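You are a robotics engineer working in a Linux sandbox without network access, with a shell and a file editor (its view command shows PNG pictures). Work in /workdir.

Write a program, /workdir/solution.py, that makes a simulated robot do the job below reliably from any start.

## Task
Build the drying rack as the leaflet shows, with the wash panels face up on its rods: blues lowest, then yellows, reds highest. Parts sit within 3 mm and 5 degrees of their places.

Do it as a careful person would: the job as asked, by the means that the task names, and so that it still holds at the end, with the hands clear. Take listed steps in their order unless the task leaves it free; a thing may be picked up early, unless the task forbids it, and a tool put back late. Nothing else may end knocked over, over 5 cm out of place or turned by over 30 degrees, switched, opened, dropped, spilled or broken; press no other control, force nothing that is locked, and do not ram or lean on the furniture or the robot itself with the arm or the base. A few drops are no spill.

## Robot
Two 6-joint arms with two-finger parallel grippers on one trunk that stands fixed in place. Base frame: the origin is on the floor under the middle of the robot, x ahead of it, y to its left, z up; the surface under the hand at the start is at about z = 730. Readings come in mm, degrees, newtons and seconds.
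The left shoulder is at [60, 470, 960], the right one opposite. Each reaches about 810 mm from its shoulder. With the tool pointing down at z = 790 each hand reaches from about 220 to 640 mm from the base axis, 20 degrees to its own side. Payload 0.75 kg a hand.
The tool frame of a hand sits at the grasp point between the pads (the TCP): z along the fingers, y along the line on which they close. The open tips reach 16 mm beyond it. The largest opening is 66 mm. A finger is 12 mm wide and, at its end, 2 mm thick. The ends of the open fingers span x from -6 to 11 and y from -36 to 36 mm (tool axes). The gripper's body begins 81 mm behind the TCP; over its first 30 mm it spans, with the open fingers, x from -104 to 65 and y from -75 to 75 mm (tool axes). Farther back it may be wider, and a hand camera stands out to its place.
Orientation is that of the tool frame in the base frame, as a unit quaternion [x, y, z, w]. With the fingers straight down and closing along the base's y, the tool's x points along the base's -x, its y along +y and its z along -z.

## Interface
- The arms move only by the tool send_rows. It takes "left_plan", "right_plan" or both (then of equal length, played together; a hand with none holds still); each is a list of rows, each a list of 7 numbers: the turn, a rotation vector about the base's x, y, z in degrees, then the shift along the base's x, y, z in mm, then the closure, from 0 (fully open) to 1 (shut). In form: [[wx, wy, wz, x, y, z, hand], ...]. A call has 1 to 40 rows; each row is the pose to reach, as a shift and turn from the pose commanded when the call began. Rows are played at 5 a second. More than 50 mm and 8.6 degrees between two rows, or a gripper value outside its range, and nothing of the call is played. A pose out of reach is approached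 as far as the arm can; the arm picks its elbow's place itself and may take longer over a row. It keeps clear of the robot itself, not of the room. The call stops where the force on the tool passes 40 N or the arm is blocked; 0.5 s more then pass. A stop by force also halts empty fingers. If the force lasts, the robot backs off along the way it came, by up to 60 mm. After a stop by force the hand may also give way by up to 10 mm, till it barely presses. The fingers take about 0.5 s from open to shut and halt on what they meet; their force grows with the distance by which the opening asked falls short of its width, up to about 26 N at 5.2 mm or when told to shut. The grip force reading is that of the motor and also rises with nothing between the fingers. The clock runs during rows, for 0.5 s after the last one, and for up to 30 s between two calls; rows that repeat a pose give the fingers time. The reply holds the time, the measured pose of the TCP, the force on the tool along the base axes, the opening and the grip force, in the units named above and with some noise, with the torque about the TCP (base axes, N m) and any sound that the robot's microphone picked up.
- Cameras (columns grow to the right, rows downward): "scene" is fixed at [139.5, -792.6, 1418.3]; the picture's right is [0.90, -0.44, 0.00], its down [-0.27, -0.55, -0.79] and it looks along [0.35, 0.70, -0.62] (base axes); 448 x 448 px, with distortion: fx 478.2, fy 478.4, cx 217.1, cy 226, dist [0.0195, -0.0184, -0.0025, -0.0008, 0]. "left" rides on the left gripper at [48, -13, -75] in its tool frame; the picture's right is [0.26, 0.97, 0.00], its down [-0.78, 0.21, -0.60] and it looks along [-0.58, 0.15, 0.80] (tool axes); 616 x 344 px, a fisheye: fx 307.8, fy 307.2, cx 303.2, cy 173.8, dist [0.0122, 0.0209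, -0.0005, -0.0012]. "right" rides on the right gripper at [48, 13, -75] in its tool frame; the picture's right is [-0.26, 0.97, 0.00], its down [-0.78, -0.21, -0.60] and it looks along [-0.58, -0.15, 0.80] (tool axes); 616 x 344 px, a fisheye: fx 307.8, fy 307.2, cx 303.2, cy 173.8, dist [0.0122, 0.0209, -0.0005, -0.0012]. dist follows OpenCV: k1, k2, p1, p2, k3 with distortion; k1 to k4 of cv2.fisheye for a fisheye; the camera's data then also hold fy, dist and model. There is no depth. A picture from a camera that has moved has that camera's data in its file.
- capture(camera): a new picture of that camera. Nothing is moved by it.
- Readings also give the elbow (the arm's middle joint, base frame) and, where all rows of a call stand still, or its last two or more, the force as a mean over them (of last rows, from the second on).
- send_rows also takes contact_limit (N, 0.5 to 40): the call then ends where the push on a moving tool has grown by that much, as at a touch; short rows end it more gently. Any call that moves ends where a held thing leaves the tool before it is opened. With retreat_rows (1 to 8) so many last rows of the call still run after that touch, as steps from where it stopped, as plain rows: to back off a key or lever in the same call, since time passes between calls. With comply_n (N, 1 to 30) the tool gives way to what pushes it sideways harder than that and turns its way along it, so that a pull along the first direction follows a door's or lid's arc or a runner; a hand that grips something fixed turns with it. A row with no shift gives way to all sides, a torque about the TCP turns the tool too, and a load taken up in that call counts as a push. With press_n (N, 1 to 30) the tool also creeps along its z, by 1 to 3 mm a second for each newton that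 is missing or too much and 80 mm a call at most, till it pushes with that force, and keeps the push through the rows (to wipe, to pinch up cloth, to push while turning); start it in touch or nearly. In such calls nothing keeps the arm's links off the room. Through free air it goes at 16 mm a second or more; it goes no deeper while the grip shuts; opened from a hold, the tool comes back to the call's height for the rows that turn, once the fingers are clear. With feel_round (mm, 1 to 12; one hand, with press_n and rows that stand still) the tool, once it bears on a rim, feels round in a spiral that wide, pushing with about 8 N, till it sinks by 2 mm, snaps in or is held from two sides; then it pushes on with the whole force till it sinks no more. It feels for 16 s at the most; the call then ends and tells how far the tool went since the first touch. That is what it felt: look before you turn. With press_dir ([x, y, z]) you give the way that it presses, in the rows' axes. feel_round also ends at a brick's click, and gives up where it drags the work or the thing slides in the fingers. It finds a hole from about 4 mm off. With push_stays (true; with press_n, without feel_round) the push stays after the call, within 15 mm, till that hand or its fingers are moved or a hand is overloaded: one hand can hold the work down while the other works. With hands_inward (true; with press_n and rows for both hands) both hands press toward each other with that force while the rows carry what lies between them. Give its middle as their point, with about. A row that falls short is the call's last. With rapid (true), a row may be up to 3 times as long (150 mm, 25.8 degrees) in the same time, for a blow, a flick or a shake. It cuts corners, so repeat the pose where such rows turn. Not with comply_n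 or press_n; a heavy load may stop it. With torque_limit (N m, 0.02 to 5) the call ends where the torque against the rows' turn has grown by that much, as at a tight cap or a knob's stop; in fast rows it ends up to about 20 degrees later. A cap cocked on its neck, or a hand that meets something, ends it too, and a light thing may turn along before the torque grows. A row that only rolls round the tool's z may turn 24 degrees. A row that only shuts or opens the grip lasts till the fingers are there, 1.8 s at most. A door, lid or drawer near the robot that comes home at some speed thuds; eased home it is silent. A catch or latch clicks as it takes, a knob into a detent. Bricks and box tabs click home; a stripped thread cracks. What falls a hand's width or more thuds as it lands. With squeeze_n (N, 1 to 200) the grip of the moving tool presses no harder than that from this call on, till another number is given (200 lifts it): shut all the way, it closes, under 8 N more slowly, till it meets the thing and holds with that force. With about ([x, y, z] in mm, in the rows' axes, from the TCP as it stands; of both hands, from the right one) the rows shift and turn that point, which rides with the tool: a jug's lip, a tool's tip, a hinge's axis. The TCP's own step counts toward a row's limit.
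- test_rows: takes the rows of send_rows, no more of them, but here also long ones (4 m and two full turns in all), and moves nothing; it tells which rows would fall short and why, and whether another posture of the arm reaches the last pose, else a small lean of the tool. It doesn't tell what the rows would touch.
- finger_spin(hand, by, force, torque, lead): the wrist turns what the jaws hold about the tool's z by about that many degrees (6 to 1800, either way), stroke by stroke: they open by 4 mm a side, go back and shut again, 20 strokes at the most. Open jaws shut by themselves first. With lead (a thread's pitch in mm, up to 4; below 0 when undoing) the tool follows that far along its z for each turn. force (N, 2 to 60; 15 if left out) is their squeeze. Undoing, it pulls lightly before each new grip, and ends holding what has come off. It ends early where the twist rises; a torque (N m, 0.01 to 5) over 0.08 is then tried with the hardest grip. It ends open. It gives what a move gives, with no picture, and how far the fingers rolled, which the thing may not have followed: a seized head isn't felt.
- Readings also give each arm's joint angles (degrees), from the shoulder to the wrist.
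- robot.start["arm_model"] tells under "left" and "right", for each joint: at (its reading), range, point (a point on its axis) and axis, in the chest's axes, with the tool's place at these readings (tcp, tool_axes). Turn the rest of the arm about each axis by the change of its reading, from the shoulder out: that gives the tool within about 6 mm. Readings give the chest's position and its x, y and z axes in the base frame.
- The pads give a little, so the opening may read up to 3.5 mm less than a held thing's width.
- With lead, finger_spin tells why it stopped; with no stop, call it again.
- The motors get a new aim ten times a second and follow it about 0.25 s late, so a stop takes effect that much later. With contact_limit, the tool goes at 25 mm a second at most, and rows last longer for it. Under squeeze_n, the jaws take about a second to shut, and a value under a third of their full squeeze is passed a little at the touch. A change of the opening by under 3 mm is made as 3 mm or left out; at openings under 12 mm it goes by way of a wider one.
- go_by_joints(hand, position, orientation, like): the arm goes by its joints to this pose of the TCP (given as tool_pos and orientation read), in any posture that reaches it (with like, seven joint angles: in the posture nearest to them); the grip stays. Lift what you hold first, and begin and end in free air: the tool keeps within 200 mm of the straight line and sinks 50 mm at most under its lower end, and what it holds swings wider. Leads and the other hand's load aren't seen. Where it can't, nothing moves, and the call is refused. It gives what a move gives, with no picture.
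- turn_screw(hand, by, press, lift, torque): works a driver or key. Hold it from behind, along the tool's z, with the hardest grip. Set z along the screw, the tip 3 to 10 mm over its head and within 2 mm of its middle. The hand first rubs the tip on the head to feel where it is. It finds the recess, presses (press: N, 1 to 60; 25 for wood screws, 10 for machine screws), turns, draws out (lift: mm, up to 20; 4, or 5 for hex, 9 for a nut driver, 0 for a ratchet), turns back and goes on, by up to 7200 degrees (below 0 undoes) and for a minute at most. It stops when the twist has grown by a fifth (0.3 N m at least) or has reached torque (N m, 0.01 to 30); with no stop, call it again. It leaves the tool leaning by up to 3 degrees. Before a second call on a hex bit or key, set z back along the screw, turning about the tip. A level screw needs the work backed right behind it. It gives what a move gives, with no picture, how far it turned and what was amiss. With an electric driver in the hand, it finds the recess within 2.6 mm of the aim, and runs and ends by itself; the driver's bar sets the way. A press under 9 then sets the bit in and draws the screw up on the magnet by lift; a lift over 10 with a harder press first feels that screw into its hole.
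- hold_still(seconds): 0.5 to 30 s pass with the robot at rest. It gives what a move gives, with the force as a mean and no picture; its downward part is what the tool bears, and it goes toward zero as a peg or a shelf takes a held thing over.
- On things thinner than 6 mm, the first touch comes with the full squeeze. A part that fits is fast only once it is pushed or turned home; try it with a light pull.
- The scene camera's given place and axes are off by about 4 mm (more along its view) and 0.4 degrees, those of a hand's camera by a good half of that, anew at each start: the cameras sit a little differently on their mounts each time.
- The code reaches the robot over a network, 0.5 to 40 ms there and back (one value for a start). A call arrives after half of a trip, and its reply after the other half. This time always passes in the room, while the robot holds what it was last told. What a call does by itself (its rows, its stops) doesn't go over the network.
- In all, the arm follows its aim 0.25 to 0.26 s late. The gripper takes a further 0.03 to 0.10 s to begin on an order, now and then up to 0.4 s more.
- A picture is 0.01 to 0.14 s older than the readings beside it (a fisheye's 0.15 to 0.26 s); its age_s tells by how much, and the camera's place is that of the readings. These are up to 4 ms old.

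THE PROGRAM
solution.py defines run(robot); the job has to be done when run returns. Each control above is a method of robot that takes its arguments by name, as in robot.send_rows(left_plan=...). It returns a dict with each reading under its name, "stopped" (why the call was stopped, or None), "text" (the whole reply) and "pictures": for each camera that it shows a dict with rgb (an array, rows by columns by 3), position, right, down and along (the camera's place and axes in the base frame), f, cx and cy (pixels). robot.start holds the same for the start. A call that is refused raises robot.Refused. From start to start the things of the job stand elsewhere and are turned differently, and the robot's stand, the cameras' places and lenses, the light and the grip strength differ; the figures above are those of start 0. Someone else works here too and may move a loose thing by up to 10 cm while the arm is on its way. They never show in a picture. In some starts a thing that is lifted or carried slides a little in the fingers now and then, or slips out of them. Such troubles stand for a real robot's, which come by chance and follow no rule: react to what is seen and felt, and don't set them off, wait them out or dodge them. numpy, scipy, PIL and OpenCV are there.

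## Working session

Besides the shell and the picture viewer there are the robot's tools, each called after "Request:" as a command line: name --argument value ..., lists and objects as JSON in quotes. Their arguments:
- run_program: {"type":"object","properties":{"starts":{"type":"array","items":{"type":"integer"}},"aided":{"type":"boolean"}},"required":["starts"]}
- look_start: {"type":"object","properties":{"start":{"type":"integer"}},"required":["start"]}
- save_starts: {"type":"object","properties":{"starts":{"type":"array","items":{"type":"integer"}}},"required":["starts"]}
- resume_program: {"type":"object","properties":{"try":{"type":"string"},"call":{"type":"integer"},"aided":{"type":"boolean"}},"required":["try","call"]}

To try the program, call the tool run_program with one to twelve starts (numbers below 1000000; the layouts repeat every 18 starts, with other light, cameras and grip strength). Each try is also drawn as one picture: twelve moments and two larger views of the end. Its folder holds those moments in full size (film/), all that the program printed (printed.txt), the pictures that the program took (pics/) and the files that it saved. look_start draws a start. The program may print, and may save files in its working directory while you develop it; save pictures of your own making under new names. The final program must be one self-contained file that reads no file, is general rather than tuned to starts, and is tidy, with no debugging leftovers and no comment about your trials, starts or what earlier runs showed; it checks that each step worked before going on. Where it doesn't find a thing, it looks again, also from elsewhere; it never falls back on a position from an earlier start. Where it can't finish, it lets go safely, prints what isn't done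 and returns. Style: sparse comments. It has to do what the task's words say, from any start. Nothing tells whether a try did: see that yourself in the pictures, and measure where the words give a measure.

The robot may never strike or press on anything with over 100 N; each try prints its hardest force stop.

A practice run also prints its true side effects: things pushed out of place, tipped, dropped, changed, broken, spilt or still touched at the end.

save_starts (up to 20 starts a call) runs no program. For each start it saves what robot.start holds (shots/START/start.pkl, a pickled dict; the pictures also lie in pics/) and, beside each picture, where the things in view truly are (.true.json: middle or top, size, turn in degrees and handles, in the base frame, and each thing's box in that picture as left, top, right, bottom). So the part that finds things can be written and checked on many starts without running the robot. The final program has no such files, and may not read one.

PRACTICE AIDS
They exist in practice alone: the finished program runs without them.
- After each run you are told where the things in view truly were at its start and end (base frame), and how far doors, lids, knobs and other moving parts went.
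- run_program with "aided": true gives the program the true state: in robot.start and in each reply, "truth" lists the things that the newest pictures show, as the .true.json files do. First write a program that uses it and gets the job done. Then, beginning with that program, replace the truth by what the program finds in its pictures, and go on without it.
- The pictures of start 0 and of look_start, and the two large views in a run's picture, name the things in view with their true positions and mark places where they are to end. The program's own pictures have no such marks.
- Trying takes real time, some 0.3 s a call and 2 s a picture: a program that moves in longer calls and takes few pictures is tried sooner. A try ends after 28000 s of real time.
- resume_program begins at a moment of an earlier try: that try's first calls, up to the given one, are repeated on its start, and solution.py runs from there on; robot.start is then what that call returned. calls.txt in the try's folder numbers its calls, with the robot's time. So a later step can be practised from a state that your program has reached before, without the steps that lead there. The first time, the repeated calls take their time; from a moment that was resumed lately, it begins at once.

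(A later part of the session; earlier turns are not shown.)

```bash
cd /workdir && cat s/e_find.py s/f_arm.py s/g_plan.py s/h_table.py
```

```text
# ---------------------------------------------------------------- finding things

AREA = np.array([(150.0, -660.0), (860.0, 740.0)])
UPRIGHT, LYING = np.eye(3), rot(X * 90)
# How a top looks from above: weight of its edges, then brightness + j saturation inside and around it.
LOOKS = {BASE: (0.2, 1 - 2j, -1 - 2j), MAT: (1, -1j, 1j), PANEL: (1, 0.5 + 0.25j, -0.4),
         SIDE: (1, 0.3 + 0.3j, -0.3), CAP: (1, -0.3 + 0.6j, 0), ROD: (1, 0.6 - 0.6j, -0.6)}


def line_map(image):
    """Thin lines as complex numbers of their doubled direction, about equally strong whatever their contrast."""
    doubled = -((cv2.Sobel(image, cv2.CV_32F, 1, 0) - 1j * cv2.Sobel(image, cv2.CV_32F, 0, 1)) ** 2).sum(2)
    strength = np.sqrt(np.abs(doubled)) / (30 + image.max(2))
    ridge = np.maximum(strength - cv2.GaussianBlur(strength, (0, 0), 1.5), 0)
    lines = doubled / (np.abs(doubled) + 1e-6) * ridge ** 2 / (ridge ** 2 + 0.15 ** 2)
    return cv2.GaussianBlur(lines.real, (0, 0), 0.8) + 1j * cv2.GaussianBlur(lines.imag, (0, 0), 0.8)


def overlay(views, plane, xs, ys, known):
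    """Lines and colours of all views, laid over each other on a plane, without the known things."""
    total = np.zeros((3, len(xs), len(ys)), np.complex64)
    for view in views:
        camera = view.camera()
        *foot, drop = apply(inv(plane), camera[:3, 3])[0]
        i, j = (slice(*np.searchsorted(axis, at + max(1.6 * drop, 300) * np.array([-1, 1]))) for axis, at in zip((xs, ys), foot))
        points = apply(plane, np.stack(np.broadcast_arrays(xs[i, None], ys[j], 0), -1))
        if min(points.shape) < 3 or drop < 30:
            continue
        seen = apply(inv(camera), points)
        uv = view.project(seen)
        shown = view.shows(uv)
        shown[shown] = ~hidden(view, camera[:3, 3], points[shown] * 1.05 - camera[:3, 3] * 0.05, known)
        weight = cv2.erode(shown.astype(np.float32), None) * drop ** 2 * 4e4 / (seen * seen).sum(-1) ** 2
        patch = view.sample(uv)
        bright = patch.max(2) + 1
        colour = bright / 255 - 0.5 + 1j * (0.7 - patch.min(2) / bright)
        total[:, i, j] += weight * np.stack([line_map(patch), colour, np.ones_like(colour)])
    return total[:2] / (total[2].real + 0.08)


def pattern(shape, R, top, cell):
    """Points and weights of the top of a shape that rests turned by R."""
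    point, tangent, out = (a @ R.T for a in shape.outline(R.T @ (Z * 1e5 + [1, 1, 0])))
    keep = (np.abs(point[:, 2] - top) < 1) & (np.abs(tangent[:, 2]) < 0.1)
    point, tangent, out = point[keep, :2], tangent[keep] @ [1, 1j, 0], unit(out[keep, :2])
    rim = out.any(1)
    edge, inner, outer = LOOKS[shape]
    inset = {BASE: 20, PANEL: 8}.get(shape, 2 * cell)
    bands = np.vstack([point[rim] - inset * out[rim], point[rim] + inset * out[rim]])
    return ((point @ [1, 1j], -edge * tangent ** 2 / len(point)),
            (bands @ [1, 1j], np.repeat([inner, outer], rim.sum()) / rim.sum()))


def proposals(shape, R, floor, views, count, area=AREA, cell=5.0, known=()):
    """The likeliest level poses of a shape turned by R and resting at that height, best first, with their scores."""
    heights = shape.body.reshape(-1, 3) @ R[2] if shape is not ROD else np.array([-ROD_RADIUS, 0])
    maps = overlay(views, pose(Z * (floor + np.ptp(heights))), *(np.arange(*ends, cell) for ends in area.T), known)
    size = [fft.next_fast_len(n + 30) for n in maps.shape[1:]]
    spectra, patterns = fft.fft2(maps, size), pattern(shape, R, heights.max(), cell)
    best, best_yaw = np.full(size, -9, np.float32), np.zeros(size, np.float32)
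    whole = 180 if R is UPRIGHT and shape is not PANEL else 360
    for yaw in np.arange(-90, whole - 90, min(3, 100 * cell / shape.radius)):
        turn, kernels = np.exp(1j * np.radians(yaw)), np.zeros_like(spectra)
        for kernel, (points, weights), factor in zip(kernels, patterns, (turn ** 2, 1)):
            cells = np.round(points * turn / cell)
            np.add.at(kernel, (cells.real.astype(int) % size[0], cells.imag.astype(int) % size[1]), weights * factor)
        score = fft.ifft2((spectra * fft.fft2(kernels).conj()).sum(0)).real
        best_yaw[score > best] = yaw
        best = np.maximum(best, score)
    peaks = np.argwhere(best == cv2.dilate(best, np.ones((9, 9))))
    peaks = peaks[np.argsort(-best[tuple(peaks.T)])[:count]]
    return [(best[i, j], pose((*area[0] + [i * cell, j * cell], floor - heights.min()), rot(Z * best_yaw[i, j]) @ R))
            for i, j in peaks]


def fit(thing, starts, doubt, views, others, reaches=(6, 4, 3, 2)):
    """Fits a thing from each of the starts (in its holder's frame) and keeps the best, the first at a tie."""
    results = []
    for start in starts:
        thing.local, thing.offset, thing.doubt = start, np.zeros(6), doubt
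        adjust([thing], views, [thing], others, reaches)
        shares = support(thing, views, others)[0]
        results.append((shares.mean() + 0.04 * (not results), thing.local, shares))
    _, thing.local, shares = max(results, key=lambda result: result[0])
    thing.offset = np.zeros(6)
    return shares


def tilts(T, shape):
    """Starts for a thing that may lean on something."""
    centre = pose(shape.middle)
    return [raised(T @ centre @ pose(R=rot([roll, pitch, 0])) @ inv(centre), dz)
            for roll, pitch, dz in [(0, 0, 0), (0, 0, 6), (0, 0, -6), (13, 0, 0), (-13, 0, 0), (0, 6, 0), (0, -6, 0)]]


def paint_hue(panel, views, others):
    """The hue of a panel's wash, from its least bleached pictures."""
    points, colours = apply(panel.T, grid(span(-45, 35, 10), span(-15, 15, 10), [PANEL_HEIGHT])), []
    for view in views:
        if in_sight(view, panel):
            camera = view.camera()
            uv = view.project(apply(inv(camera), points))
            colours += list(view.sample(uv[None])[0][view.shows(uv) & ~hidden(view, camera[:3, 3], points, others)])
    colours = np.array(sorted(colours, key=sum) or [np.zeros(3)])
    return cv2.cvtColor(colours[:len(colours) // 2 + 1].mean(0, dtype=np.float32)[None, None], cv2.COLOR_RGB2HSV)[0, 0, 0]


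# ---------------------------------------------------------------- the arms

WIDE = 66.0
LAG = np.array([0.25, 0.55, 0.45, 0.15, 0.2, 0.15])
SWING = np.array([1.0, 2.5, 2.0, 1.2, 1.2, 1.2])


class Halted(Exception):
    """A move was stopped before its end."""


class Arm:
    """One arm. All poses are true ones: the readings as corrected by the pictures."""

    def __init__(self, robot, name, side):
        self.robot, self.name, self.side = robot, name, side
        self.chain = Chain(robot.start['arm_model'][name], robot.start['chest position'])
        # Errors of the six joints, of the shoulder's place and of the camera's mount.
        self.error, self.offset = np.zeros(15), np.zeros(15)
        self.doubt = np.repeat([1, 2.5, 4, 2, 0.25], [3, 3, 2, 4, 3])
        self.slack, self.bias, self.way = np.zeros(6), np.zeros(6), np.zeros(6)
        self.blur, self.asked, self.load = 3.0, WIDE, None
        self.note(robot.start)
        self.goal, self.aim = self.q, self.chain.forward(self.q)

    def note(self, reply):
        R = Rotation.from_quat(reply[self.name + '_orientation']).as_matrix()
        self.q = self.chain.solve(pose(reply[self.name + '_tool_pos'], R))
        self.opening = reply[self.name + '_opening']

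    def nudge(self, d):
        self.error = self.error + d

    def calibrated(self, q):
        return shifted(self.chain.forward(q + self.error[:6]), self.error[6:9])

    def mount_error(self):
        return pose(self.error[9:12], rot(self.error[12:]))

    def pose_at(self, q):
        return nudged(self.calibrated(q), self.slack)

    @property
    def T(self):
        return self.pose_at(self.q)

    @property
    def meant(self):
        return self.pose_at(self.goal)

    def joints(self, T):
        T = shifted(T, -self.slack[:3] - self.error[6:9])
        T[..., :3, :3] = rot(-self.slack[3:]) @ T[..., :3, :3]
        return self.chain.solve(T) - self.error[:6]

    def strain(self, T):
        """The cost of holding the tool at these poses; infinite out of reach."""
        q, stretch = self.joints(T), norm(self.chain.wrist(shifted(T, -self.error[6:9])), axis=-1)
        room = np.minimum(q - self.chain.range[:, 0], self.chain.range[:, 1] - q).min(-1)
        fine = (room > 3) & (stretch < self.chain.reach - 8) & (stretch > 230) & (q[..., 4] > 12)
        cost = (np.maximum(stretch - 540, 0) / 32) ** 2 + (angle(T[..., :3, 2], -Z) / 25) ** 2
        return np.where(fine, cost + np.abs(q[..., 5] / 130) ** 3 + (q[..., 3] / 90) ** 2, np.inf)

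    def within_reach(self, T):
        wrist = self.chain.wrist(shifted(T, -self.error[6:9]))
        spare = np.sqrt((self.chain.reach - 10) ** 2 - wrist[2] ** 2) - norm(wrist[:2])
        return shifted(T, unit(wrist * [1, 1, 0]) * min(spare, 0))

    def line(self, A, B, step):
        d = gap(B, A)
        count = int(max(norm(d[:3]), 5 * norm(d[3:])) / step) + 1
        return [self.joints(nudged(A, d * (k + 1) / count)) for k in range(count)]

    def arc(self, a, b, step):
        coarse = [self.chain.forward(q) for q in np.linspace(a, b, 7)]
        d = np.array([gap(A, B) for A, B in zip(coarse, coarse[1:])])
        length = 6 * max(norm(d[:, :3], axis=1).max(), 5 * norm(d[:, 3:], axis=1).max())
        return list(np.linspace(a, b, int(max(length, 4 * np.abs(b - a).max()) / step) + 2)[1:])

    def play(self, path, **options):
        """Goes through the joint targets, leading each joint by its friction."""
        aims, origin = [], self.aim
        for q in path:
            self.way = np.where(np.abs(q - self.goal) > 0.01, np.sign(q - self.goal), self.way)
            last, self.goal, self.aim = self.aim, q, nudged(self.chain.forward(q + LAG * self.way), self.bias)
            step = gap(self.aim, last)
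            count = int(max(norm(step[:3]) / 48, norm(step[3:]) / 8.3)) + 1
            aims += [nudged(last, step * (k + 1) / count) for k in range(count)]
        for start in range(0, len(aims), 40):
            rows = [[*np.roll(gap(aim, origin), 3).tolist(), 1 - self.asked / WIDE] for aim in aims[start:start + 40]]
            reply = self.robot.send_rows(**{self.name + '_plan': rows}, **options)
            self.note(reply)
            origin = aims[start + len(rows) - 1]
            if reply['stopped']:
                self.goal, self.way, self.aim = self.q, np.zeros(6), nudged(self.chain.forward(self.q), self.bias)
                raise Halted(reply['stopped'])

    def learn(self):
        """After a move through free air: leads the next ones by what this one missed, and returns that."""
        miss = gap(self.meant, self.T)
        self.bias = np.clip(self.bias + miss, -20, 20)
        return miss

    def slide(self, T, step):
        self.play(self.line(self.meant, T, step) + [self.joints(T)])

    def settle(self, T, tolerance):
        """Comes down to a pose from above with every joint sliding, until it rests within the tolerance."""
        q = self.joints(T)
        travel = q - self.joints(raised(T, 15))
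        start = q - np.where(travel < -0.01, -1, 1) * np.maximum(np.abs(travel), SWING)
        for attempt in range(6):
            self.play(self.arc(self.goal, start, 15) + list(np.linspace(start, q, 6)) + [q])
            miss = self.learn()
            log('  settle', miss)  # dev
            if max(norm(miss[:3]), 1.2 * norm(miss[3:])) < tolerance * (1 + attempt / 5):
                break

    def grip(self, opening, rows=3, **options):
        self.asked = float(np.clip(opening, 0, WIDE))
        self.play([self.goal] * rows, **options)


# ---------------------------------------------------------------- planning

class Terrain:
    """The height of all that stands on the table, grown by a row of margins."""
    CELL = 2.0
    # Margin beside and above things, and the cost of breaking it. The last is the one for travel.
    MARGINS = np.array([(0, 0, np.inf), (3, 0, 12), (5, 2.5, 3), (10, 5, 1), (20, 18, 0.2)])

    def __init__(self, things):
        height = np.full(((AREA[1] - AREA[0]) / self.CELL).astype(int), TABLE_Z, np.float32)
        boxes = [corners for thing in things for corners in apply(thing.T, thing.shape.corners)]
        for corners in sorted(boxes, key=lambda corners: corners[:, 2].max()):
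            cells = np.round(((corners[:, :2] - AREA[0]) / self.CELL - 0.5) * 16).astype(np.int32)
            cv2.fillConvexPoly(height, cv2.convexHull(cells[:, ::-1].copy()), corners[:, 2].max(), shift=4)
        discs = [cv2.getStructuringElement(cv2.MORPH_ELLIPSE, (2 * int(r / self.CELL) + 1,) * 2) for r in self.MARGINS[:, 0]]
        self.maps = np.dstack([cv2.dilate(height, disc) + np.float32(lift) for disc, lift in zip(discs, self.MARGINS[:, 1])])

    def under(self, points):
        cells = np.clip((points[..., :2] - AREA[0]) / self.CELL, 0, np.array(self.maps.shape[:2]) - 1).astype(np.intp)
        return self.maps[cells[..., 0], cells[..., 1]]

    def room(self, T, points):
        """How far the points clear each margin, for each pose."""
        found = [np.zeros((0, len(self.MARGINS)))]
        for start in range(0, len(T), 200):
            at = apply(T[start:start + 200], points)
            found.append((at[..., 2:] - self.under(at)).min(1))
        return np.vstack(found)

    def cost(self, T, points):
        return np.where(self.room(T, points) < 0, self.MARGINS[:, 2], 0).max(1)


class Grasp:
    """A pose of the tool in a part's frame, with the finger tips `bite` past the point of contact."""

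    def __init__(self, R, contact, bite, width, opening, cost, seats=True):
        self.pose = pose(contact, R) @ pose(Z * bite - TIP)
        self.width, self.opening, self.cost, self.seats = width, opening, cost, seats


@functools.cache
def grasps(shape):
    """Across the thickness, with an offset and a tilt; a side also by its middle tooth, which lets it be stood up."""
    # Width, height of the contact, offsets, and openings and bites with their costs.
    width, z, offsets, openings, bites = {
        SIDE: (16, 27, (0, 14, 45), {38: 0, 26: 1.5}, {9: 0}),
        CAP: (16, 11, (0, 20, 40), {38: 0, 26: 1.5}, {7: 0}),
        ROD: (10, 0, (0, 25, 50), {28: 0}, {6.5: 0, 3: 3}),
        PANEL: (52, 1.5, (0, 14, 49), {WIDE: 0, 60: 2}, {6.5: 0, 1.0: 5})}[shape]
    found = [Grasp(rot(Y * tilt) @ DOWN, (x, 0, z), bite, width, opening, (x / 25) ** 2 + openings[opening] + bites[bite])
             for x, tilt, opening, bite in itertools.product({*offsets, *np.negative(offsets)}, (0, 12, -12, 22, -22, -32, -42),
                                                             openings, bites)]
    if shape is PANEL:
        found += [Grasp(rot(Z * 180) @ DOWN, (0, 0, z), bite, width, WIDE, 1 + bites[bite]) for bite in bites]
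    if shape is SIDE:
        found += [Grasp(rot(X * roll) @ rot(Z * 90) @ DOWN, (0, 0, 31.5), 4, 45, 50, 7, seats=False)
                  for roll in (0, 25, -25, 38, -38, 45, -45, 52, -52)]
    return [grasp for grasp in found if not inside(apply(inv(grasp.pose), shape.skin), HAND, 6).any()]


def inside(points, boxes, margin):
    return ((points[:, None] > boxes[:, 0] - margin) & (points[:, None] < boxes[:, 1] + margin)).all(2).any(1)


@functools.cache
def symmetries(shape):
    yaws, rolls = (0,) if shape is PANEL else (0, 180), (0, 12, -12, 24, -24) if shape is ROD else (0,)
    return np.array([pose(R=rot(Z * yaw) @ rot(X * roll)) for yaw in yaws for roll in rolls])


def awkwardness(arm, T, opening, terrain):
    """The cost of these tool poses, and of coming straight down to them."""
    cost = np.maximum(arm.strain(T), arm.strain(raised(T, 30)))
    fine = cost < 20
    cost[fine] += terrain.cost(T[fine], hand_points(opening))
    return np.where(fine, cost, np.inf)


class Plan:
    """The cheapest ways to bring a part of some shape to its goal: at once, or by way of berths and the other hand."""

    def __init__(self, arms, shape, goal, berths, terrain):
        self.shape, self.terrain = shape, terrain
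        self.holds = list(itertools.product(arms, grasps(shape)))
        self.places = np.array([goal] + [T for T, _ in berths])
        self.own = np.array([grasp.cost + 4 for _, grasp in self.holds])
        costs = self.costs(self.places, terrain).min(1)
        costs[0, [not grasp.seats for _, grasp in self.holds]] = np.inf
        self.onward = costs[0]
        for _ in range(2):
            self.remaining = (costs + self.own + self.onward).min(1) + [0, *(penalty for _, penalty in berths)]
            self.remaining[0] = 0
            self.onward = (costs + self.remaining[:, None]).min(0)

    def costs(self, poses, terrain):
        """By pose, symmetry and hold."""
        alike = poses[:, None] @ symmetries(self.shape)
        return np.stack([awkwardness(arm, alike @ grasp.pose, grasp.opening, terrain) for arm, grasp in self.holds], -1)

    def pick(self, T, terrain, avoid):
        """The cost of the whole way for a part at T, and the arm, the grasp and the symmetry to begin with."""
        total = self.costs(T[None], terrain)[0] + self.own + self.onward + [avoid.count(hold) * 4 for hold in self.holds]
        s, h = np.unravel_index(total.argmin(), total.shape)
        return total[s, h], *self.holds[h], symmetries(self.shape)[s]

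    def put(self, arm, grasp, in_hand, terrain):
        """Where a part that lies thus in the hand goes next, and whether that is the goal."""
        alike = self.places[:, None] @ symmetries(self.shape)
        total = awkwardness(arm, alike @ inv(in_hand), grasp.opening, terrain) + self.remaining[:, None]
        total[0] += 0 if grasp.seats else np.inf
        p, s = np.unravel_index(total.argmin(), total.shape)
        return (alike[p, s] if np.isfinite(total[p, s]) else None), p == 0


# ---------------------------------------------------------------- what is where

PARTS = {PANEL: 6, SIDE: 6, CAP: 2, ROD: 6}
HUES = {'ultramarine': 238, 'phthalo': 196, 'gamboge': 43, 'lemon': 58, 'scarlet': 4, 'rose': 340}
# How a part may rest: its turn, and the height that it rests at.
RESTS = {PANEL: [(UPRIGHT, MAT_Z + STANDS[PANEL][1]), (UPRIGHT, MAT_Z), (UPRIGHT, TABLE_Z)],
         ROD: [(UPRIGHT, MAT_Z + STANDS[ROD][1]), (UPRIGHT, MAT_Z), (UPRIGHT, TABLE_Z)],
         SIDE: [(UPRIGHT, MAT_Z), (UPRIGHT, TABLE_Z), (LYING, TABLE_Z), (LYING, MAT_Z)],
         CAP: [(UPRIGHT, MAT_Z), (UPRIGHT, TABLE_Z)]}


class Table:
    """The things on the table, as the hand cameras have shown them."""

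    def __init__(self, arms):
        self.arms, self.things, self.fixtures, self.stands = arms, [], [], []
        self.mat = self.base = None
        self.pictures = 0

    def picture(self, arm):
        self.pictures += 1
        return View(arm, arm.robot.capture(camera=arm.name)['pictures'][arm.name], self.pictures)

    def parts(self, shape):
        return [thing for thing in self.things if thing.shape is shape]

    def area(self):
        """The mat and the table around it, whose near edge is close to the mat's."""
        corners = apply(self.mat.T, MAT.corners[0])[:, :2]
        return np.array([corners.min(0) - [45, 220], corners.max(0) + [190, 220]])

    def terrain(self, without=None):
        return Terrain([thing for thing in self.things + self.fixtures
                        if thing is not without and thing.holder not in self.arms])

    def calibrate(self, views):
        """Finds the base and the mat, and with them the errors of both arms."""
        for _, T in proposals(BASE, UPRIGHT, MAT_Z, views, 3):
            for arm in self.arms:
                arm.error, arm.offset = np.zeros(15), np.zeros(15)
            base = Thing(BASE, T, (30, 30, 0.05, 0.05, 0.05, 10))
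            adjust(self.arms + [base], views, [base], [], (45, 35, 25, 18, 12, 8))
            mat = Thing(MAT, proposals(MAT, UPRIGHT, TABLE_Z, views, 1)[0][1], (30, 30, 0.01, 0.001, 0.001, 5))
            adjust(self.arms + [base, mat], views, [base, mat], [base], (20, 15, 12, 8, 8, 5, 4, 3, 3, 2, 2))
            shares = [support(thing, views, [base])[0].mean() for thing in (base, mat)]
            log('calibrate', 100 * np.array(shares))  # dev
            if min(shares) > 0.55:
                self.mat, self.base, self.things = mat, base, [mat, base]
                return True
        return False

    def find_leaflet(self, views):
        """It leans behind the mat, on the plane where the print of all views comes to match."""
        def ink(foot, half):
            ys = np.arange(-half, half, 3.0)
            lines = overlay(views, foot @ pose(R=rot(Y * (LEAFLET_LEAN - 90))), np.arange(0, 150, 3.0), ys, self.things)[0]
            amount = np.convolve((np.abs(lines) ** 2).mean(0), np.ones(LEAFLET_WIDTH // 3), 'same')
            return amount.max(), foot @ pose(Y * ys[amount.argmax()])

        foot = ink(self.mat.T @ pose(X * (MAT.high[0] + 60)), 700)[1]
        for shift, turn in ((15, 0), (0, 4), (5, 0), (0, 1.5)):
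            tries = [ink(foot @ pose(X * k * shift, rot(Z * k * turn)), 270) for k in range(-3, 4)]
            foot = max(tries, key=lambda entry: entry[0])[1]
        self.fixtures.append(Thing(LEAFLET, foot))

    def refine(self, views):
        for thing in self.things:
            thing.offset = np.zeros(6)
        adjust(self.arms + self.things + views, views, self.things, self.things, (4, 3, 2, 2))

    def name_panels(self, views):
        panels = [panel for panel in self.parts(PANEL) if panel.colour is None]
        names = [name for name in HUES if name not in [panel.colour for panel in self.parts(PANEL)]]
        hues = np.array([paint_hue(panel, views, self.things) for panel in panels])
        misfit = wrapped(hues[:, None] - np.array([HUES[name] for name in names])) ** 2
        for i, j in zip(*linear_sum_assignment(misfit)):
            panels[i].colour = names[j]
            log('panel', names[j], hues[i], panels[i].middle)  # dev

    def note_stands(self):
        for shape, (stand, height) in STANDS.items():
            for part in self.parts(shape):
                if abs(part.T[2, 3] - ROD_RADIUS * (shape is ROD) - MAT_Z - height) < 2:
                    self.fixtures.append(Thing(stand, part.T))
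                    self.stands.append((shape, part.T))

    def overlaps(self, thing):
        points = apply(thing.T, thing.shape.skin)
        return any(inside(apply(inv(other.T), points), other.shape.body + [[1], [-1]], 0).mean() > 0.06
                   or norm(other.middle - thing.middle) < 8 for other in self.things[1:])

    def find(self, shape, views, area, rests, leaning):
        """Adds the missing parts of a shape that the views show; returns the likely places of others."""
        wanted, found = PARTS[shape] - len(self.parts(shape)), []
        for R, floor in rests if wanted else []:
            for score, T in proposals(shape, R, floor, views, wanted + 2, area, 2.0, self.things[1:]):
                thing = Thing(shape, T)
                thing.since = views[0].number
                if not self.overlaps(thing):
                    shares = self.fit_found(thing, views, leaning)
                    found.append((shares.mean() + score * (1.5 if shape is ROD else 0.3), thing, shares, score))
        doubtful = []
        for _, thing, shares, score in sorted(found, key=lambda entry: -entry[0]):
            if len(self.parts(shape)) < PARTS[shape] and not self.overlaps(thing):
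                log('  found', shape.name, 100 * shares, 100 * score, thing.middle, rotvec(thing.T[:3, :3]), certain(shape, shares, score))  # dev
                if certain(shape, shares, score):
                    self.things.append(thing)
                else:
                    doubtful.append(thing.middle)
        return doubtful if len(self.parts(shape)) < PARTS[shape] else []

    def fit_found(self, thing, views, leaning):
        starts = [thing.T, thing.T @ pose(R=rot(Z * 180))] if thing.shape is PANEL else [thing.T]
        shares = fit(thing, sorted(starts, key=lambda T: -T[0, 0]), LEVEL, views, self.things)
        if leaning and 0.3 < shares.mean() < 0.72:
            level = thing.local
            tilted = fit(thing, tilts(level, thing.shape), FREE, views, self.things, (8, 6, 4, 3, 2, 2))
            if tilted.mean() > shares.mean() + 0.1:
                return tilted
            thing.local, thing.doubt = level, LEVEL
        return shares

    def find_all(self, views, area):
        """The plain cases first, so that they no longer hide the hard ones."""
        for shape in PARTS:
            self.find(shape, views, area, RESTS[shape][:1], False)
        return [place for shape in PARTS for place in self.find(shape, views, area, RESTS[shape], True)[:2]]

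    def berths(self, shape, terrain):
        """Free places to put a part down between two grips, each with a penalty."""
        spots = grid(span(-140, 140, 14), span(-400, 400, 16), range(0, 180, 15) if shape is not PANEL else range(-60, 61, 15))
        poses = np.tile(np.eye(4), (len(spots), 1, 1))
        poses[:, :3, :3], poses[:, :2, 3] = rot(spots[:, 2:] * Z), spots[:, :2]
        poses = raised(self.mat.T @ poses, MAT_HEIGHT + ROD_RADIUS * (shape is ROD))
        poses = poses[np.abs(poses[:, 1, 3]) < 330]
        sole = grid(span(shape.low[0], shape.high[0], 10), span(shape.low[1], shape.high[1], 10), [0])
        ground = terrain.under(apply(poses, sole))
        floor = ground[..., 0].max(1)
        free = (ground[..., 0].min(1) > floor - 1) & (ground[..., 3].max(1) < floor + Terrain.MARGINS[3, 1] + 1)
        free &= (np.abs(floor - MAT_Z) < 1) | (np.abs(floor - MAT_Z - BASE_HEIGHT) < 1) & (shape is SIDE)
        poses = raised(poses[free], (floor[free] - MAT_Z)[:, None])
        chosen = np.random.default_rng(self.pictures).permutation(len(poses))
        chosen = chosen[np.argsort(np.abs(poses[chosen, 1, 3]) + 3 * np.arange(len(poses)) ** 0.6)[:300]]
        vacant = [T for kind, T in self.stands if kind is shape and terrain.under(apply(T, sole))[:, 0].max() < T[2, 3] + 2]
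        return [(T, 3 if shape in STANDS else 0) for T in poses[chosen]] + [(T, 0) for T in vacant]


def certain(shape, shares, score):
    """Whether edges and colours leave no doubt that a thing is there."""
    if shape is ROD:
        return shares[0] > 0.58 and shares[1] > 0.4 and score > 0.7
    return shares.min() > 0.53 and shares.mean() > (0.6 if shape is PANEL else 0.66) and score > 0.25
```

```bash
cd /workdir && cat s/i_build.py mk.py ed.py rp.py off.py
```

```text
# ---------------------------------------------------------------- the job

# Tool poses of the left hand for the first look: x, y, z, yaw, tilt, lean. The right hand mirrors them.
SURVEY = np.array([(340, 140, 970, 0, 0, 0), (420, 120, 930, 0, -18, 0), (430, 150, 930, -60, -5, 0),
                   (400, 70, 910, -10, 20, 15), (330, 170, 920, -90, -15, 0), (300, 60, 920, 20, -20, -15),
                   (320, 280, 920, 0, -22, 0), (480, 260, 920, -10, -20, 0), (400, 280, 920, 65, -5, 0),
                   (460, 440, 920, 0, -18, 0), (310, 460, 930, 10, -10, 10), (480, 430, 920, -75, 10, 0)])
PARK = np.array([300, 330, 970, 0, 0, 0])
SQUEEZE = {SIDE: 200, CAP: 200, ROD: 200, PANEL: 12}


def mirrored(arm, row):
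    x, y, z, *turn = row * [1, arm.side, 1, arm.side, 1, arm.side]
    return hand_pose((x, y, z), *turn)


class Slot:
    """A place on the rack, in the base's frame, and the part that has been brought there."""

    def __init__(self, shape, x, y, z, yaw=0, colour=None, below=None):
        self.shape, self.local, self.colour, self.below = shape, pose((x, y, z), rot(Z * yaw)), colour, below
        self.part = None

    def __str__(self):
        x, y, z = self.local[:3, 3]
        where = ('far' if x > 0 else 'near') if self.shape is ROD else 'left' if y > 0 else 'right'
        return f'the {where} {self.colour + " " if self.colour else ""}{self.shape.name}, {z:.0f} mm up'

    def miss(self, local):
        """How far a pose in the base's frame is from this place, and the same pose named as the place is."""
        if self.shape is ROD:
            axis = local[:3, 0] * np.sign(local[1, 0])
            local = pose(local[:3, 3], rot(np.degrees(np.cross(Y, axis))) @ self.local[:3, :3] if axis[1] > 0.9 else np.eye(3))
        local = min(local @ symmetries(self.shape), key=lambda T: norm(gap(T, self.local)[3:]))
        return gap(local, self.local), local


def leaflet_steps():
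    steps, stacks = [], [None, None]
    for level, colours in enumerate((('ultramarine', 'phthalo'), ('gamboge', 'lemon'), ('scarlet', 'rose'), None)):
        floor = BASE_HEIGHT + level * SIDE_HEIGHT
        stacks = [Slot(SIDE if colours else CAP, 0, y, floor, below=below) for y, below in zip((STACK_Y, -STACK_Y), stacks)]
        steps.append(stacks)
        if colours:
            axis = floor + SIDE_HEIGHT - NOTCH_DEPTH + ROD_RADIUS
            steps.append([Slot(ROD, x, 0, axis, 90) for x in (NOTCH_X, -NOTCH_X)])
            steps.append([Slot(PANEL, 0, y, axis + ROD_RADIUS, colour=c) for y, c in zip((PANEL_Y, -PANEL_Y), colours)])
    return steps


class Stuck(Exception):
    """The job can't go on."""


class Builder:
    def __init__(self, robot):
        self.arms = [Arm(robot, 'left', 1), Arm(robot, 'right', -1)]
        self.table, self.steps = Table(self.arms), leaflet_steps()
        self.slots = [slot for step in self.steps for slot in step]

    # ------------------------------------------------------------ moving

    def outline(self, arm):
        hand = hand_points(round(arm.opening))
        return np.vstack([hand, apply(arm.load.local, arm.load.shape.skin)]) if arm.load else hand

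    def above(self, arm, T, margin, points=None):
        """The lowest pose from T upward that keeps this margin."""
        room = self.table.terrain().room(T[None], self.outline(arm) if points is None else points)[0, margin]
        return arm.within_reach(raised(T, max(0, -room)))

    def travel(self, arm, T):
        """Up, across as low as is safe, and down; the other arm makes way first."""
        for other in self.arms:
            if other is not arm and norm(gap(other.meant, mirrored(other, PARK))) > 20:
                self.cross(other, mirrored(other, PARK))
        self.cross(arm, T)

    def cross(self, arm, T):
        start, terrain, points = arm.meant, self.table.terrain(), self.outline(arm)
        for extra in range(0, 200, 10):
            height = max(start[2, 3], T[2, 3]) + extra
            a, b = (arm.within_reach(raised(P, height - P[2, 3])) for P in (start, T))
            path = arm.arc(arm.joints(a), arm.joints(b), 10)
            if terrain.room(np.array([arm.pose_at(q) for q in path]), points)[:, -1].min() >= 0 or height > 990:
                break
        up = arm.line(start, a, 25) + [arm.joints(a)] if height > start[2, 3] + 3 else []
        down = [path[-1]] + arm.line(b, T, 22) if height > T[2, 3] + 3 else []
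        arm.play(up + arm.arc(arm.joints(a), path[-1], 30) + down + [arm.joints(T)] * 2)
        arm.learn()

    # ------------------------------------------------------------ looking

    def survey(self, rows):
        views = []
        for arm in self.arms:
            for row in rows:
                self.travel(arm, self.above(arm, mirrored(arm, row), -1))
                views.append(self.table.picture(arm))
        return views

    def look_at(self, point, earlier):
        """A picture of this point, from another direction than the earlier views."""
        terrain, found = self.table.terrain(), []
        seen_from = np.array([view.camera()[:3, 3] - point for view in earlier] or [-Z])
        for arm in self.arms:
            lens = LENS * [1, arm.side, 1]
            poses = np.array([hand_pose(point, yaw, tilt) @ pose(unit(lens) * far - lens)
                              for yaw, tilt, far in grid(range(-120, 121, 30), (-28, -14, 0, 14), (190, 240, 290))])
            cost = arm.strain(poses) + np.where(terrain.room(poses, hand_points(WIDE))[:, -1] < 0, np.inf, 0)
            eyes = apply(poses, lens)[:, 0] - point
            cost += norm(eyes, axis=1) / 25 + angle(eyes, Z) / 15 + np.maximum(0, 40 - angle(eyes[:, None], seen_from).min(1)) / 3
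            found.append((cost.min(), arm, poses[cost.argmin()]))
        cost, arm, T = min(found, key=lambda entry: entry[0])
        if not np.isfinite(cost):
            return []
        self.travel(arm, T)
        arm.grip(WIDE)
        return [self.look(arm)]

    def look(self, arm):
        """A new picture, laid onto what is known."""
        table, view = self.table, self.table.picture(arm)
        table.base.doubt, table.base.offset = (0.7, 0.7, 0.05, 0.02, 0.02, 0.4), np.zeros(6)
        adjust([view, table.base], [view], [thing for thing in table.things if thing is not arm.load], table.things, (4, 3, 2, 2))
        arm.slack = view.slack
        log('  look', view.number, view.slack, table.base.offset[[0, 1, 5]])  # dev
        VIEWS.append((view, [(t, t.local, t.holder) for t in table.things]))  # dev
        return view

    def take_stock(self):
        table, views = self.table, self.survey(SURVEY)
        if not table.calibrate(views):
            views += self.survey(SURVEY[::-1] + [25, -25, 15, 15, 0, 0])
            if not table.calibrate(views):
                raise Stuck('the base was not found')
        doubtful = table.find_all(views, table.area())
        table.refine(views)
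        table.find_leaflet(views)
        for arm in self.arms:
            arm.blur = 1.2
        for _ in range(2):
            for point in doubtful:
                views += self.look_at(point, views[-2:])
            doubtful = table.find_all(views, table.area())
        table.name_panels(views)
        table.note_stands()

    def search(self, part, views):
        """Drops a part that is not where it should be, and looks for it there, around there, then everywhere."""
        table, shape, point = self.table, part.shape, part.middle * [1, 1, 0] + Z * MAT_Z
        log('search', shape.name, point)  # dev
        table.things.remove(part)
        area = np.clip(point[:2] + [[-230], [230]], *table.area())
        count, places = len(table.parts(shape)), [point, point]
        for turn in range(4):
            views = views + ([view for place in places for view in self.look_at(place, views)] if turn < 3 else self.survey(SURVEY))
            places = table.find(shape, views, area if turn < 3 else table.area(), RESTS[shape], True)[:2]
            if len(table.parts(shape)) > count:
                table.name_panels(views)
                return
            places += [point + rot(Z * (a + 45 * turn)) @ X * 90 for a in (0, 120, 240)]

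    # ------------------------------------------------------------ handling

    def seen(self, part, views, doubt):
        """Refits a part; False where the views gainsay it."""
        start = part.local
        shares = fit(part, [start], doubt, views, self.table.things, (5, 4, 3, 2))
        counts = support(part, views, self.table.things)[1]
        log('  seen', part.shape.name, 100 * shares, counts, gap(part.local, start))  # dev
        return shares[0] > 0.5 and shares[1] > (0.4 if counts[1] > 12 else 0.1)

    def measure_load(self, arm, view):
        part = arm.load
        start = part.local
        shares = fit(part, [start], (2, 0.4, 2, 1, 2, 0.8), [view], self.table.things, (5, 4, 3, 2))
        log('  in hand', 100 * shares, support(part, [view], self.table.things)[1], gap(part.local, start))  # dev

    def pick(self, arm, part, grasp):
        T = part.T @ grasp.pose
        arm.asked = WIDE
        self.travel(arm, self.above(arm, raised(T @ pose(Z * -25), 40), -1, hand_points(WIDE)))
        before, view = part.T, self.look(arm)
        if not self.seen(part, [view], (2, 2, 0.3, 0.3, 0.3, 1.5)):
            part.set(before, part.holder)
            self.search(part, [view])
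            return False
        T = part.T @ grasp.pose
        arm.asked = grasp.opening
        hover = self.above(arm, T, 3, hand_points(grasp.opening))
        hover = raised(T, max(hover[2, 3] - T[2, 3], apply(part.T, part.shape.body.reshape(-1, 3))[:, 2].max() + 3 - apply(T, TIP)[0, 2]))
        self.travel(arm, raised(hover, 15))
        for attempt in range(3):
            arm.settle(hover, 1.2 if grasp.seats else 0.6)
            arm.slide(T, 6)
            miss = gap(T, arm.T)
            log('  down', miss)  # dev
            if norm(miss[:3]) < (2.2 if grasp.seats else 1.5):
                break
            arm.slide(hover, 8)
        else:
            return False
        arm.grip(0, 5, squeeze_n=SQUEEZE[part.shape])
        log('  gripped', arm.opening, gap(T, arm.T))  # dev
        if not -4.5 < arm.opening - grasp.width < 2:
            self.release(arm, grasp.opening)
            return False
        nominal = inv(grasp.pose)
        local = inv(arm.T) @ part.T
        contact = apply(grasp.pose, TIP)[0]
        d = gap(local @ pose(contact), nominal @ pose(contact)) * [1, 0, 1, 0, 1, 0]
        part.holder, part.local, arm.load = arm, nudged(nominal @ pose(contact), d) @ pose(-contact), part
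        arm.slide(arm.within_reach(raised(arm.T, 30)), 8)
        return True

    def release(self, arm, opening):
        part, arm.load = arm.load, None
        if part:
            part.set(part.T)
            part.since = self.table.pictures + 1
        arm.grip(opening, 4)
        arm.slide(raised(arm.meant, 25), 8)
        arm.asked = WIDE
        self.cross(arm, self.above(arm, raised(arm.meant @ pose(Z * -25), 15), -1, hand_points(WIDE)))

    def goal(self, slot):
        below = slot.below.part.T @ pose(Z * SIDE_HEIGHT) if slot.below else None
        return self.table.base.T @ slot.local if below is None else below

    def put(self, arm, grasp, plan, slot):
        part, shape = arm.load, arm.load.shape
        self.measure_load(arm, self.look(arm))
        for attempt in range(4):
            terrain = self.table.terrain()
            T, final = plan.put(arm, grasp, part.local, terrain)
            if T is None:
                raise Stuck('no place for the part in the hand')
            self.travel(arm, self.above(arm, raised(T @ inv(part.local), 25), -1))
            self.measure_load(arm, self.look(arm))
            plan.places[0] = self.goal(slot)
            if final:
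                T = min(plan.places[0] @ symmetries(shape), key=lambda P: norm(gap(P, T)))
            tool = T @ inv(part.local)
            pegged = final and shape in (SIDE, CAP)
            arm.settle(raised(tool, PEG_HEIGHT + 3 if pegged else NOTCH_DEPTH + 2 if final and shape is ROD else 8), 0.6 if final else 1.5)
            arm.slide(raised(tool, -4 if pegged else -1.5), 3)
            miss = gap(arm.T, tool)
            log('  put', final, miss)  # dev
            if pegged:  # dev
                self.measure_load(arm, self.look(arm))  # dev
                arm.slide(raised(tool, -12), 3)  # dev
                miss = gap(arm.T, tool)  # dev
                log('  pressed', miss)  # dev
                self.measure_load(arm, self.look(arm))  # dev
                arm.slide(raised(tool, -1), 3)  # dev
            if miss[2] < 3:
                break
            arm.slide(raised(tool, 30), 8)
        self.release(arm, grasp.opening)
        part.set(T, self.table.base if final else None)
        view = self.look(arm)
        if not self.seen(part, [view], (2, 2, 1, 0.7, 0.7, 1.5)):
            self.search(part, [view])
        elif final:
            miss, local = slot.miss(part.local)
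            log('  placed', miss)  # dev
            if norm(miss[:2]) < 2.2 and abs(miss[2]) < 2 and norm(miss[3:]) < 3:
                part.local, slot.part = nudged(slot.local, miss * [1, 1, 0, 0, 0, 1]), part

    def choose(self, slot, avoid):
        """The part, hand and grasp that fill a slot most easily."""
        table, shape = self.table, slot.shape
        terrain = table.terrain()
        used = [other.part for other in self.slots]
        parts = [part for part in table.parts(shape) if part not in used and part.colour == slot.colour]
        if not parts:
            raise Stuck(f'no part found for {slot}')
        for berths in (False, True):
            others = [(self.goal(other), 0) for step in self.steps if slot in step for other in step
                      if other is not slot and not other.part and shape in STANDS]
            plan = Plan(self.arms, shape, self.goal(slot), table.berths(shape, terrain) + others if berths else [], terrain)
            picks = [(*plan.pick(part.T, table.terrain(part), avoid), part) for part in parts]
            cost, arm, grasp, symmetry, part = min(picks, key=lambda entry: entry[0])
            if cost < 16:
                break
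        if not np.isfinite(cost):
            raise Stuck(f'no way to bring a part to {slot}')
        part.local = part.local @ symmetry
        log('plan', str(slot), cost, arm.name, 'from', part.middle, 'grasp', gap(grasp.pose, pose(R=DOWN)), grasp.opening)  # dev
        return plan, arm, part, grasp

    def fill(self, slot):
        avoid = []
        for _ in range(9):
            plan, arm, part, grasp = self.choose(slot, avoid)
            if self.pick(arm, part, grasp):
                self.put(arm, grasp, plan, slot)
            else:
                avoid.append((arm, grasp))
            if slot.part:
                return
        raise Stuck(f'{slot} would not sit')

    def build(self):
        self.take_stock()
        for slot in self.slots:
            self.fill(slot)

    def finish(self):
        for arm in self.arms:
            if arm.load:
                self.release(arm, WIDE)
            self.cross(arm, mirrored(arm, PARK))


def run(robot):
    builder = Builder(robot)
    try:
        builder.build()
    except (Stuck, Halted) as reason:
        print('Not done:', reason)
    builder.finish()
# mk.py dev [patch code] | final
import sys,glob,re
src=''.join(open(f).read() for f in sorted(glob.glob('/workdir/s/*.py')))
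if sys.argv[1]=='final':
    src=''.join(l for l in src.splitlines(True) if not l.rstrip().endswith('# dev'))
else:
    src+='''

import pickle,collections,traceback,time as _t
np.set_printoptions(precision=1,suppress=True,linewidth=220)
VIEWS=collections.deque(maxlen=1);REC=[];LOGF=None
def log(*a):
    print(len(REC),*[('%.1f'%x if isinstance(x,(float,np.floating)) else x) for x in a],file=LOGF,flush=True)
def _slim(o):
    o=dict(o)
    if 'pictures' in o: o['pictures']={k:{a:b for a,b in p.items() if a!='rgb'} for k,p in o['pictures'].items()}
    return o
class _Rec:
    def __init__(s,r): s.r=r;s.start=r.start;s.Refused=r.Refused
    def __getattr__(s,n):
        def f(**k):
            o=getattr(s.r,n)(**k);REC.append((n,k,_slim(o)))
            if o.get('stopped'): log('STOPPED',o['stopped'])
            if 'sound' in o.get('text','').lower() or 'thud' in o.get('text',''): log('SOUND',[l for l in o['text'].splitlines() if 'sound' in l.lower() or 'thud' in l])
            return o
        return f
_run=run
def run(robot):
    global LOGF
    LOGF=open('log.txt','w');t0=_t.process_time()
    try: _run(_Rec(robot))
    except Exception: log(traceback.format_exc());print(traceback.format_exc()[-300:])
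    pickle.dump((_slim(robot.start),REC),open('rec.pkl','wb'));log('cpu',_t.process_time()-t0)
'''+(sys.argv[2] if len(sys.argv)>2 else '')+'\n'
open('/workdir/solution.py','w').write(src);compile(src,'s','exec');print(len(src.splitlines()),'lines')
def sub(f,a,b,n=1):
    f=f if '/' in f or '.' in f else __import__('glob').glob(f'/workdir/s/{f}_*.py')[0]
    s=open(f).read();assert a in s,(f,a);open(f,'w').write(s.replace(a,b) if n==0 else s.replace(a,b,n))
def cut(f,a,b,new=''):
    f=f if '/' in f or '.' in f else __import__('glob').glob(f'/workdir/s/{f}_*.py')[0]
    s=open(f).read();i=s.index(a);j=s.index(b,i) if b else len(s);open(f,'w').write(s[:i]+new+s[j:])
# replay a recorded run offline: B=replay('011_start0',upto=call)
exec(open('off.py').read())
class Done(BaseException): pass
class Replay:
    class Refused(Exception): pass
    def __init__(s,d,upto):
        s.d='runs/'+d;s.start,s.rec=pickle.load(open(s.d+'/rec.pkl','rb'));s.i=0;s.upto=min(upto,len(s.rec))
        s.pics=[f for f in sorted(glob.glob(s.d+'/pics/*.png'),key=lambda f:int(os.path.basename(f).split('_')[0])) if not os.path.basename(f).startswith('000')]
    def __getattr__(s,n):
        def f(**k):
            if s.i>=s.upto: raise Done
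            if n=='capture':
                while s.i<s.upto-1 and s.rec[s.i][0]!=n: s.i+=1;print('skip call',s.i)
            elif s.rec[s.i][0]=='capture':
                print('extra call',s.i);return [o for m,_,o in s.rec[:s.i] if m!='capture'][-1]
            m,_,o=s.rec[s.i];s.i+=1
            if m=='capture':
                j=sum(r[0]=='capture' for r in s.rec[:s.i])-1
                o=dict(o,pictures={c:dict(p,rgb=cv2.imread(s.pics[j])[:,:,::-1]) for c,p in o['pictures'].items()})
            return o
        return f
VIEWS=[]
def replay(d,upto=10**9,show=10**9):
    global log,ROB
    ROB=Replay(d,upto);B=Builder(ROB)
    def log(*a):
        if ROB.i>=show: print(ROB.i,*[('%.1f'%x if isinstance(x,(float,np.floating)) else x) for x in a])
    try: B.build()
    except (Done,Stuck,Halted) as e: print('ended',repr(e))
    return B
def state(n):
    view,S=[x for x in VIEWS if x[0].number==n][0];out=[]
    for t,l,h in S:
        c=Thing(t.shape,l);c.holder=h if isinstance(h,Arm) else None
        if isinstance(h,Thing): c.local=[x[1] for x in S if x[0] is h][0]@l
        out.append(c)
    return view,out
def show(ns,cols=3,scale=1,marks=True):
    tile([draw(state(n)[0],state(n)[1] if marks else [],scale) for n in ns],cols)
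# offline harness
import pickle,glob,time,sys,os,collections
import numpy as np
np.set_printoptions(precision=1,suppress=True,linewidth=220)
QUIET=False
def log(*a):
    if not QUIET: print(*[('%.1f'%x if isinstance(x,(float,np.floating)) else x) for x in a])
for f in sorted(glob.glob('s/[a-y]_*.py')): exec(compile(open(f).read(),f,'exec'))
RUNS=[0,19,38,61,80,100,120,140,161]
class Rob: pass
def load(r,run='010'):
    st,LOG=pickle.load(open(f'runs/{run}_start{r}/log.pkl','rb'));rob=Rob();rob.start=st;arms={h:Arm(rob,h,s) for h,s in(('left',1),('right',-1))};views=[];truth={}
    for k,(h,pic,o,tr,cmd) in enumerate(LOG):
        arms[h].note(o);views.append(View(arms[h],pic,k+1))
        for t in tr: truth[(t['name'],tuple(np.round(np.array(t['centre'])/3)))]=t
    return list(arms.values()),views,list(truth.values())
def draw(view,things,scale=2,mask=False):
    im=cv2.resize((255*(view.image[:,:,::-1]/65280.)**.8).astype(np.uint8),None,fx=scale,fy=scale,interpolation=cv2.INTER_CUBIC)
    if mask:
        cs,_=cv2.findContours(view.clear,cv2.RETR_LIST,cv2.CHAIN_APPROX_NONE);cv2.drawContours(im,[((c+.5)*scale).astype(np.int32) for c in cs],-1,(255,0,255),1)
    for t in things:
        if not in_sight(view,t): continue
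        e=Edges(view,t,things)
        if not len(e): continue
        d=view.match(e.uv,e.normal,2+e.slop)
        for u,ok in zip((e.uv+.5)*scale-.5,np.abs(d)<1+e.slop): cv2.circle(im,(int(round(u[0]*16)),int(round(u[1]*16))),16,(0,255,0) if ok else (0,0,255),-1,cv2.LINE_AA,4)
    return im[::-1,::-1]
def tile(ims,cols,out='v/a.png'):
    ims=list(ims)+[ims[0]*0]*(-len(ims)%cols);cv2.imwrite(out,np.vstack([np.hstack(ims[i:i+cols]) for i in range(0,len(ims),cols)]))
SH={s.name:s for s in(MAT,BASE,SIDE,ROD,PANEL,CAP,LEAFLET,STANDS[ROD][0],STANDS[PANEL][0])}
def restore(r):
    arms,views,truth=load(r);E,TH=pickle.load(open(f'v/full{r}.pkl','rb'));tb=Table(arms)
    for a,e in zip(arms,E): a.error=e
    for n,T,c in TH:
        t=Thing(SH[n],T);t.colour=c;(tb.things if len(t.shape.samples) else tb.fixtures).append(t)
    tb.mat,tb.base=tb.things[:2];tb.stands=[(ROD if t.shape.name=='cradles' else PANEL,t.T) for t in tb.fixtures[1:]]
    return tb,views,truth
```

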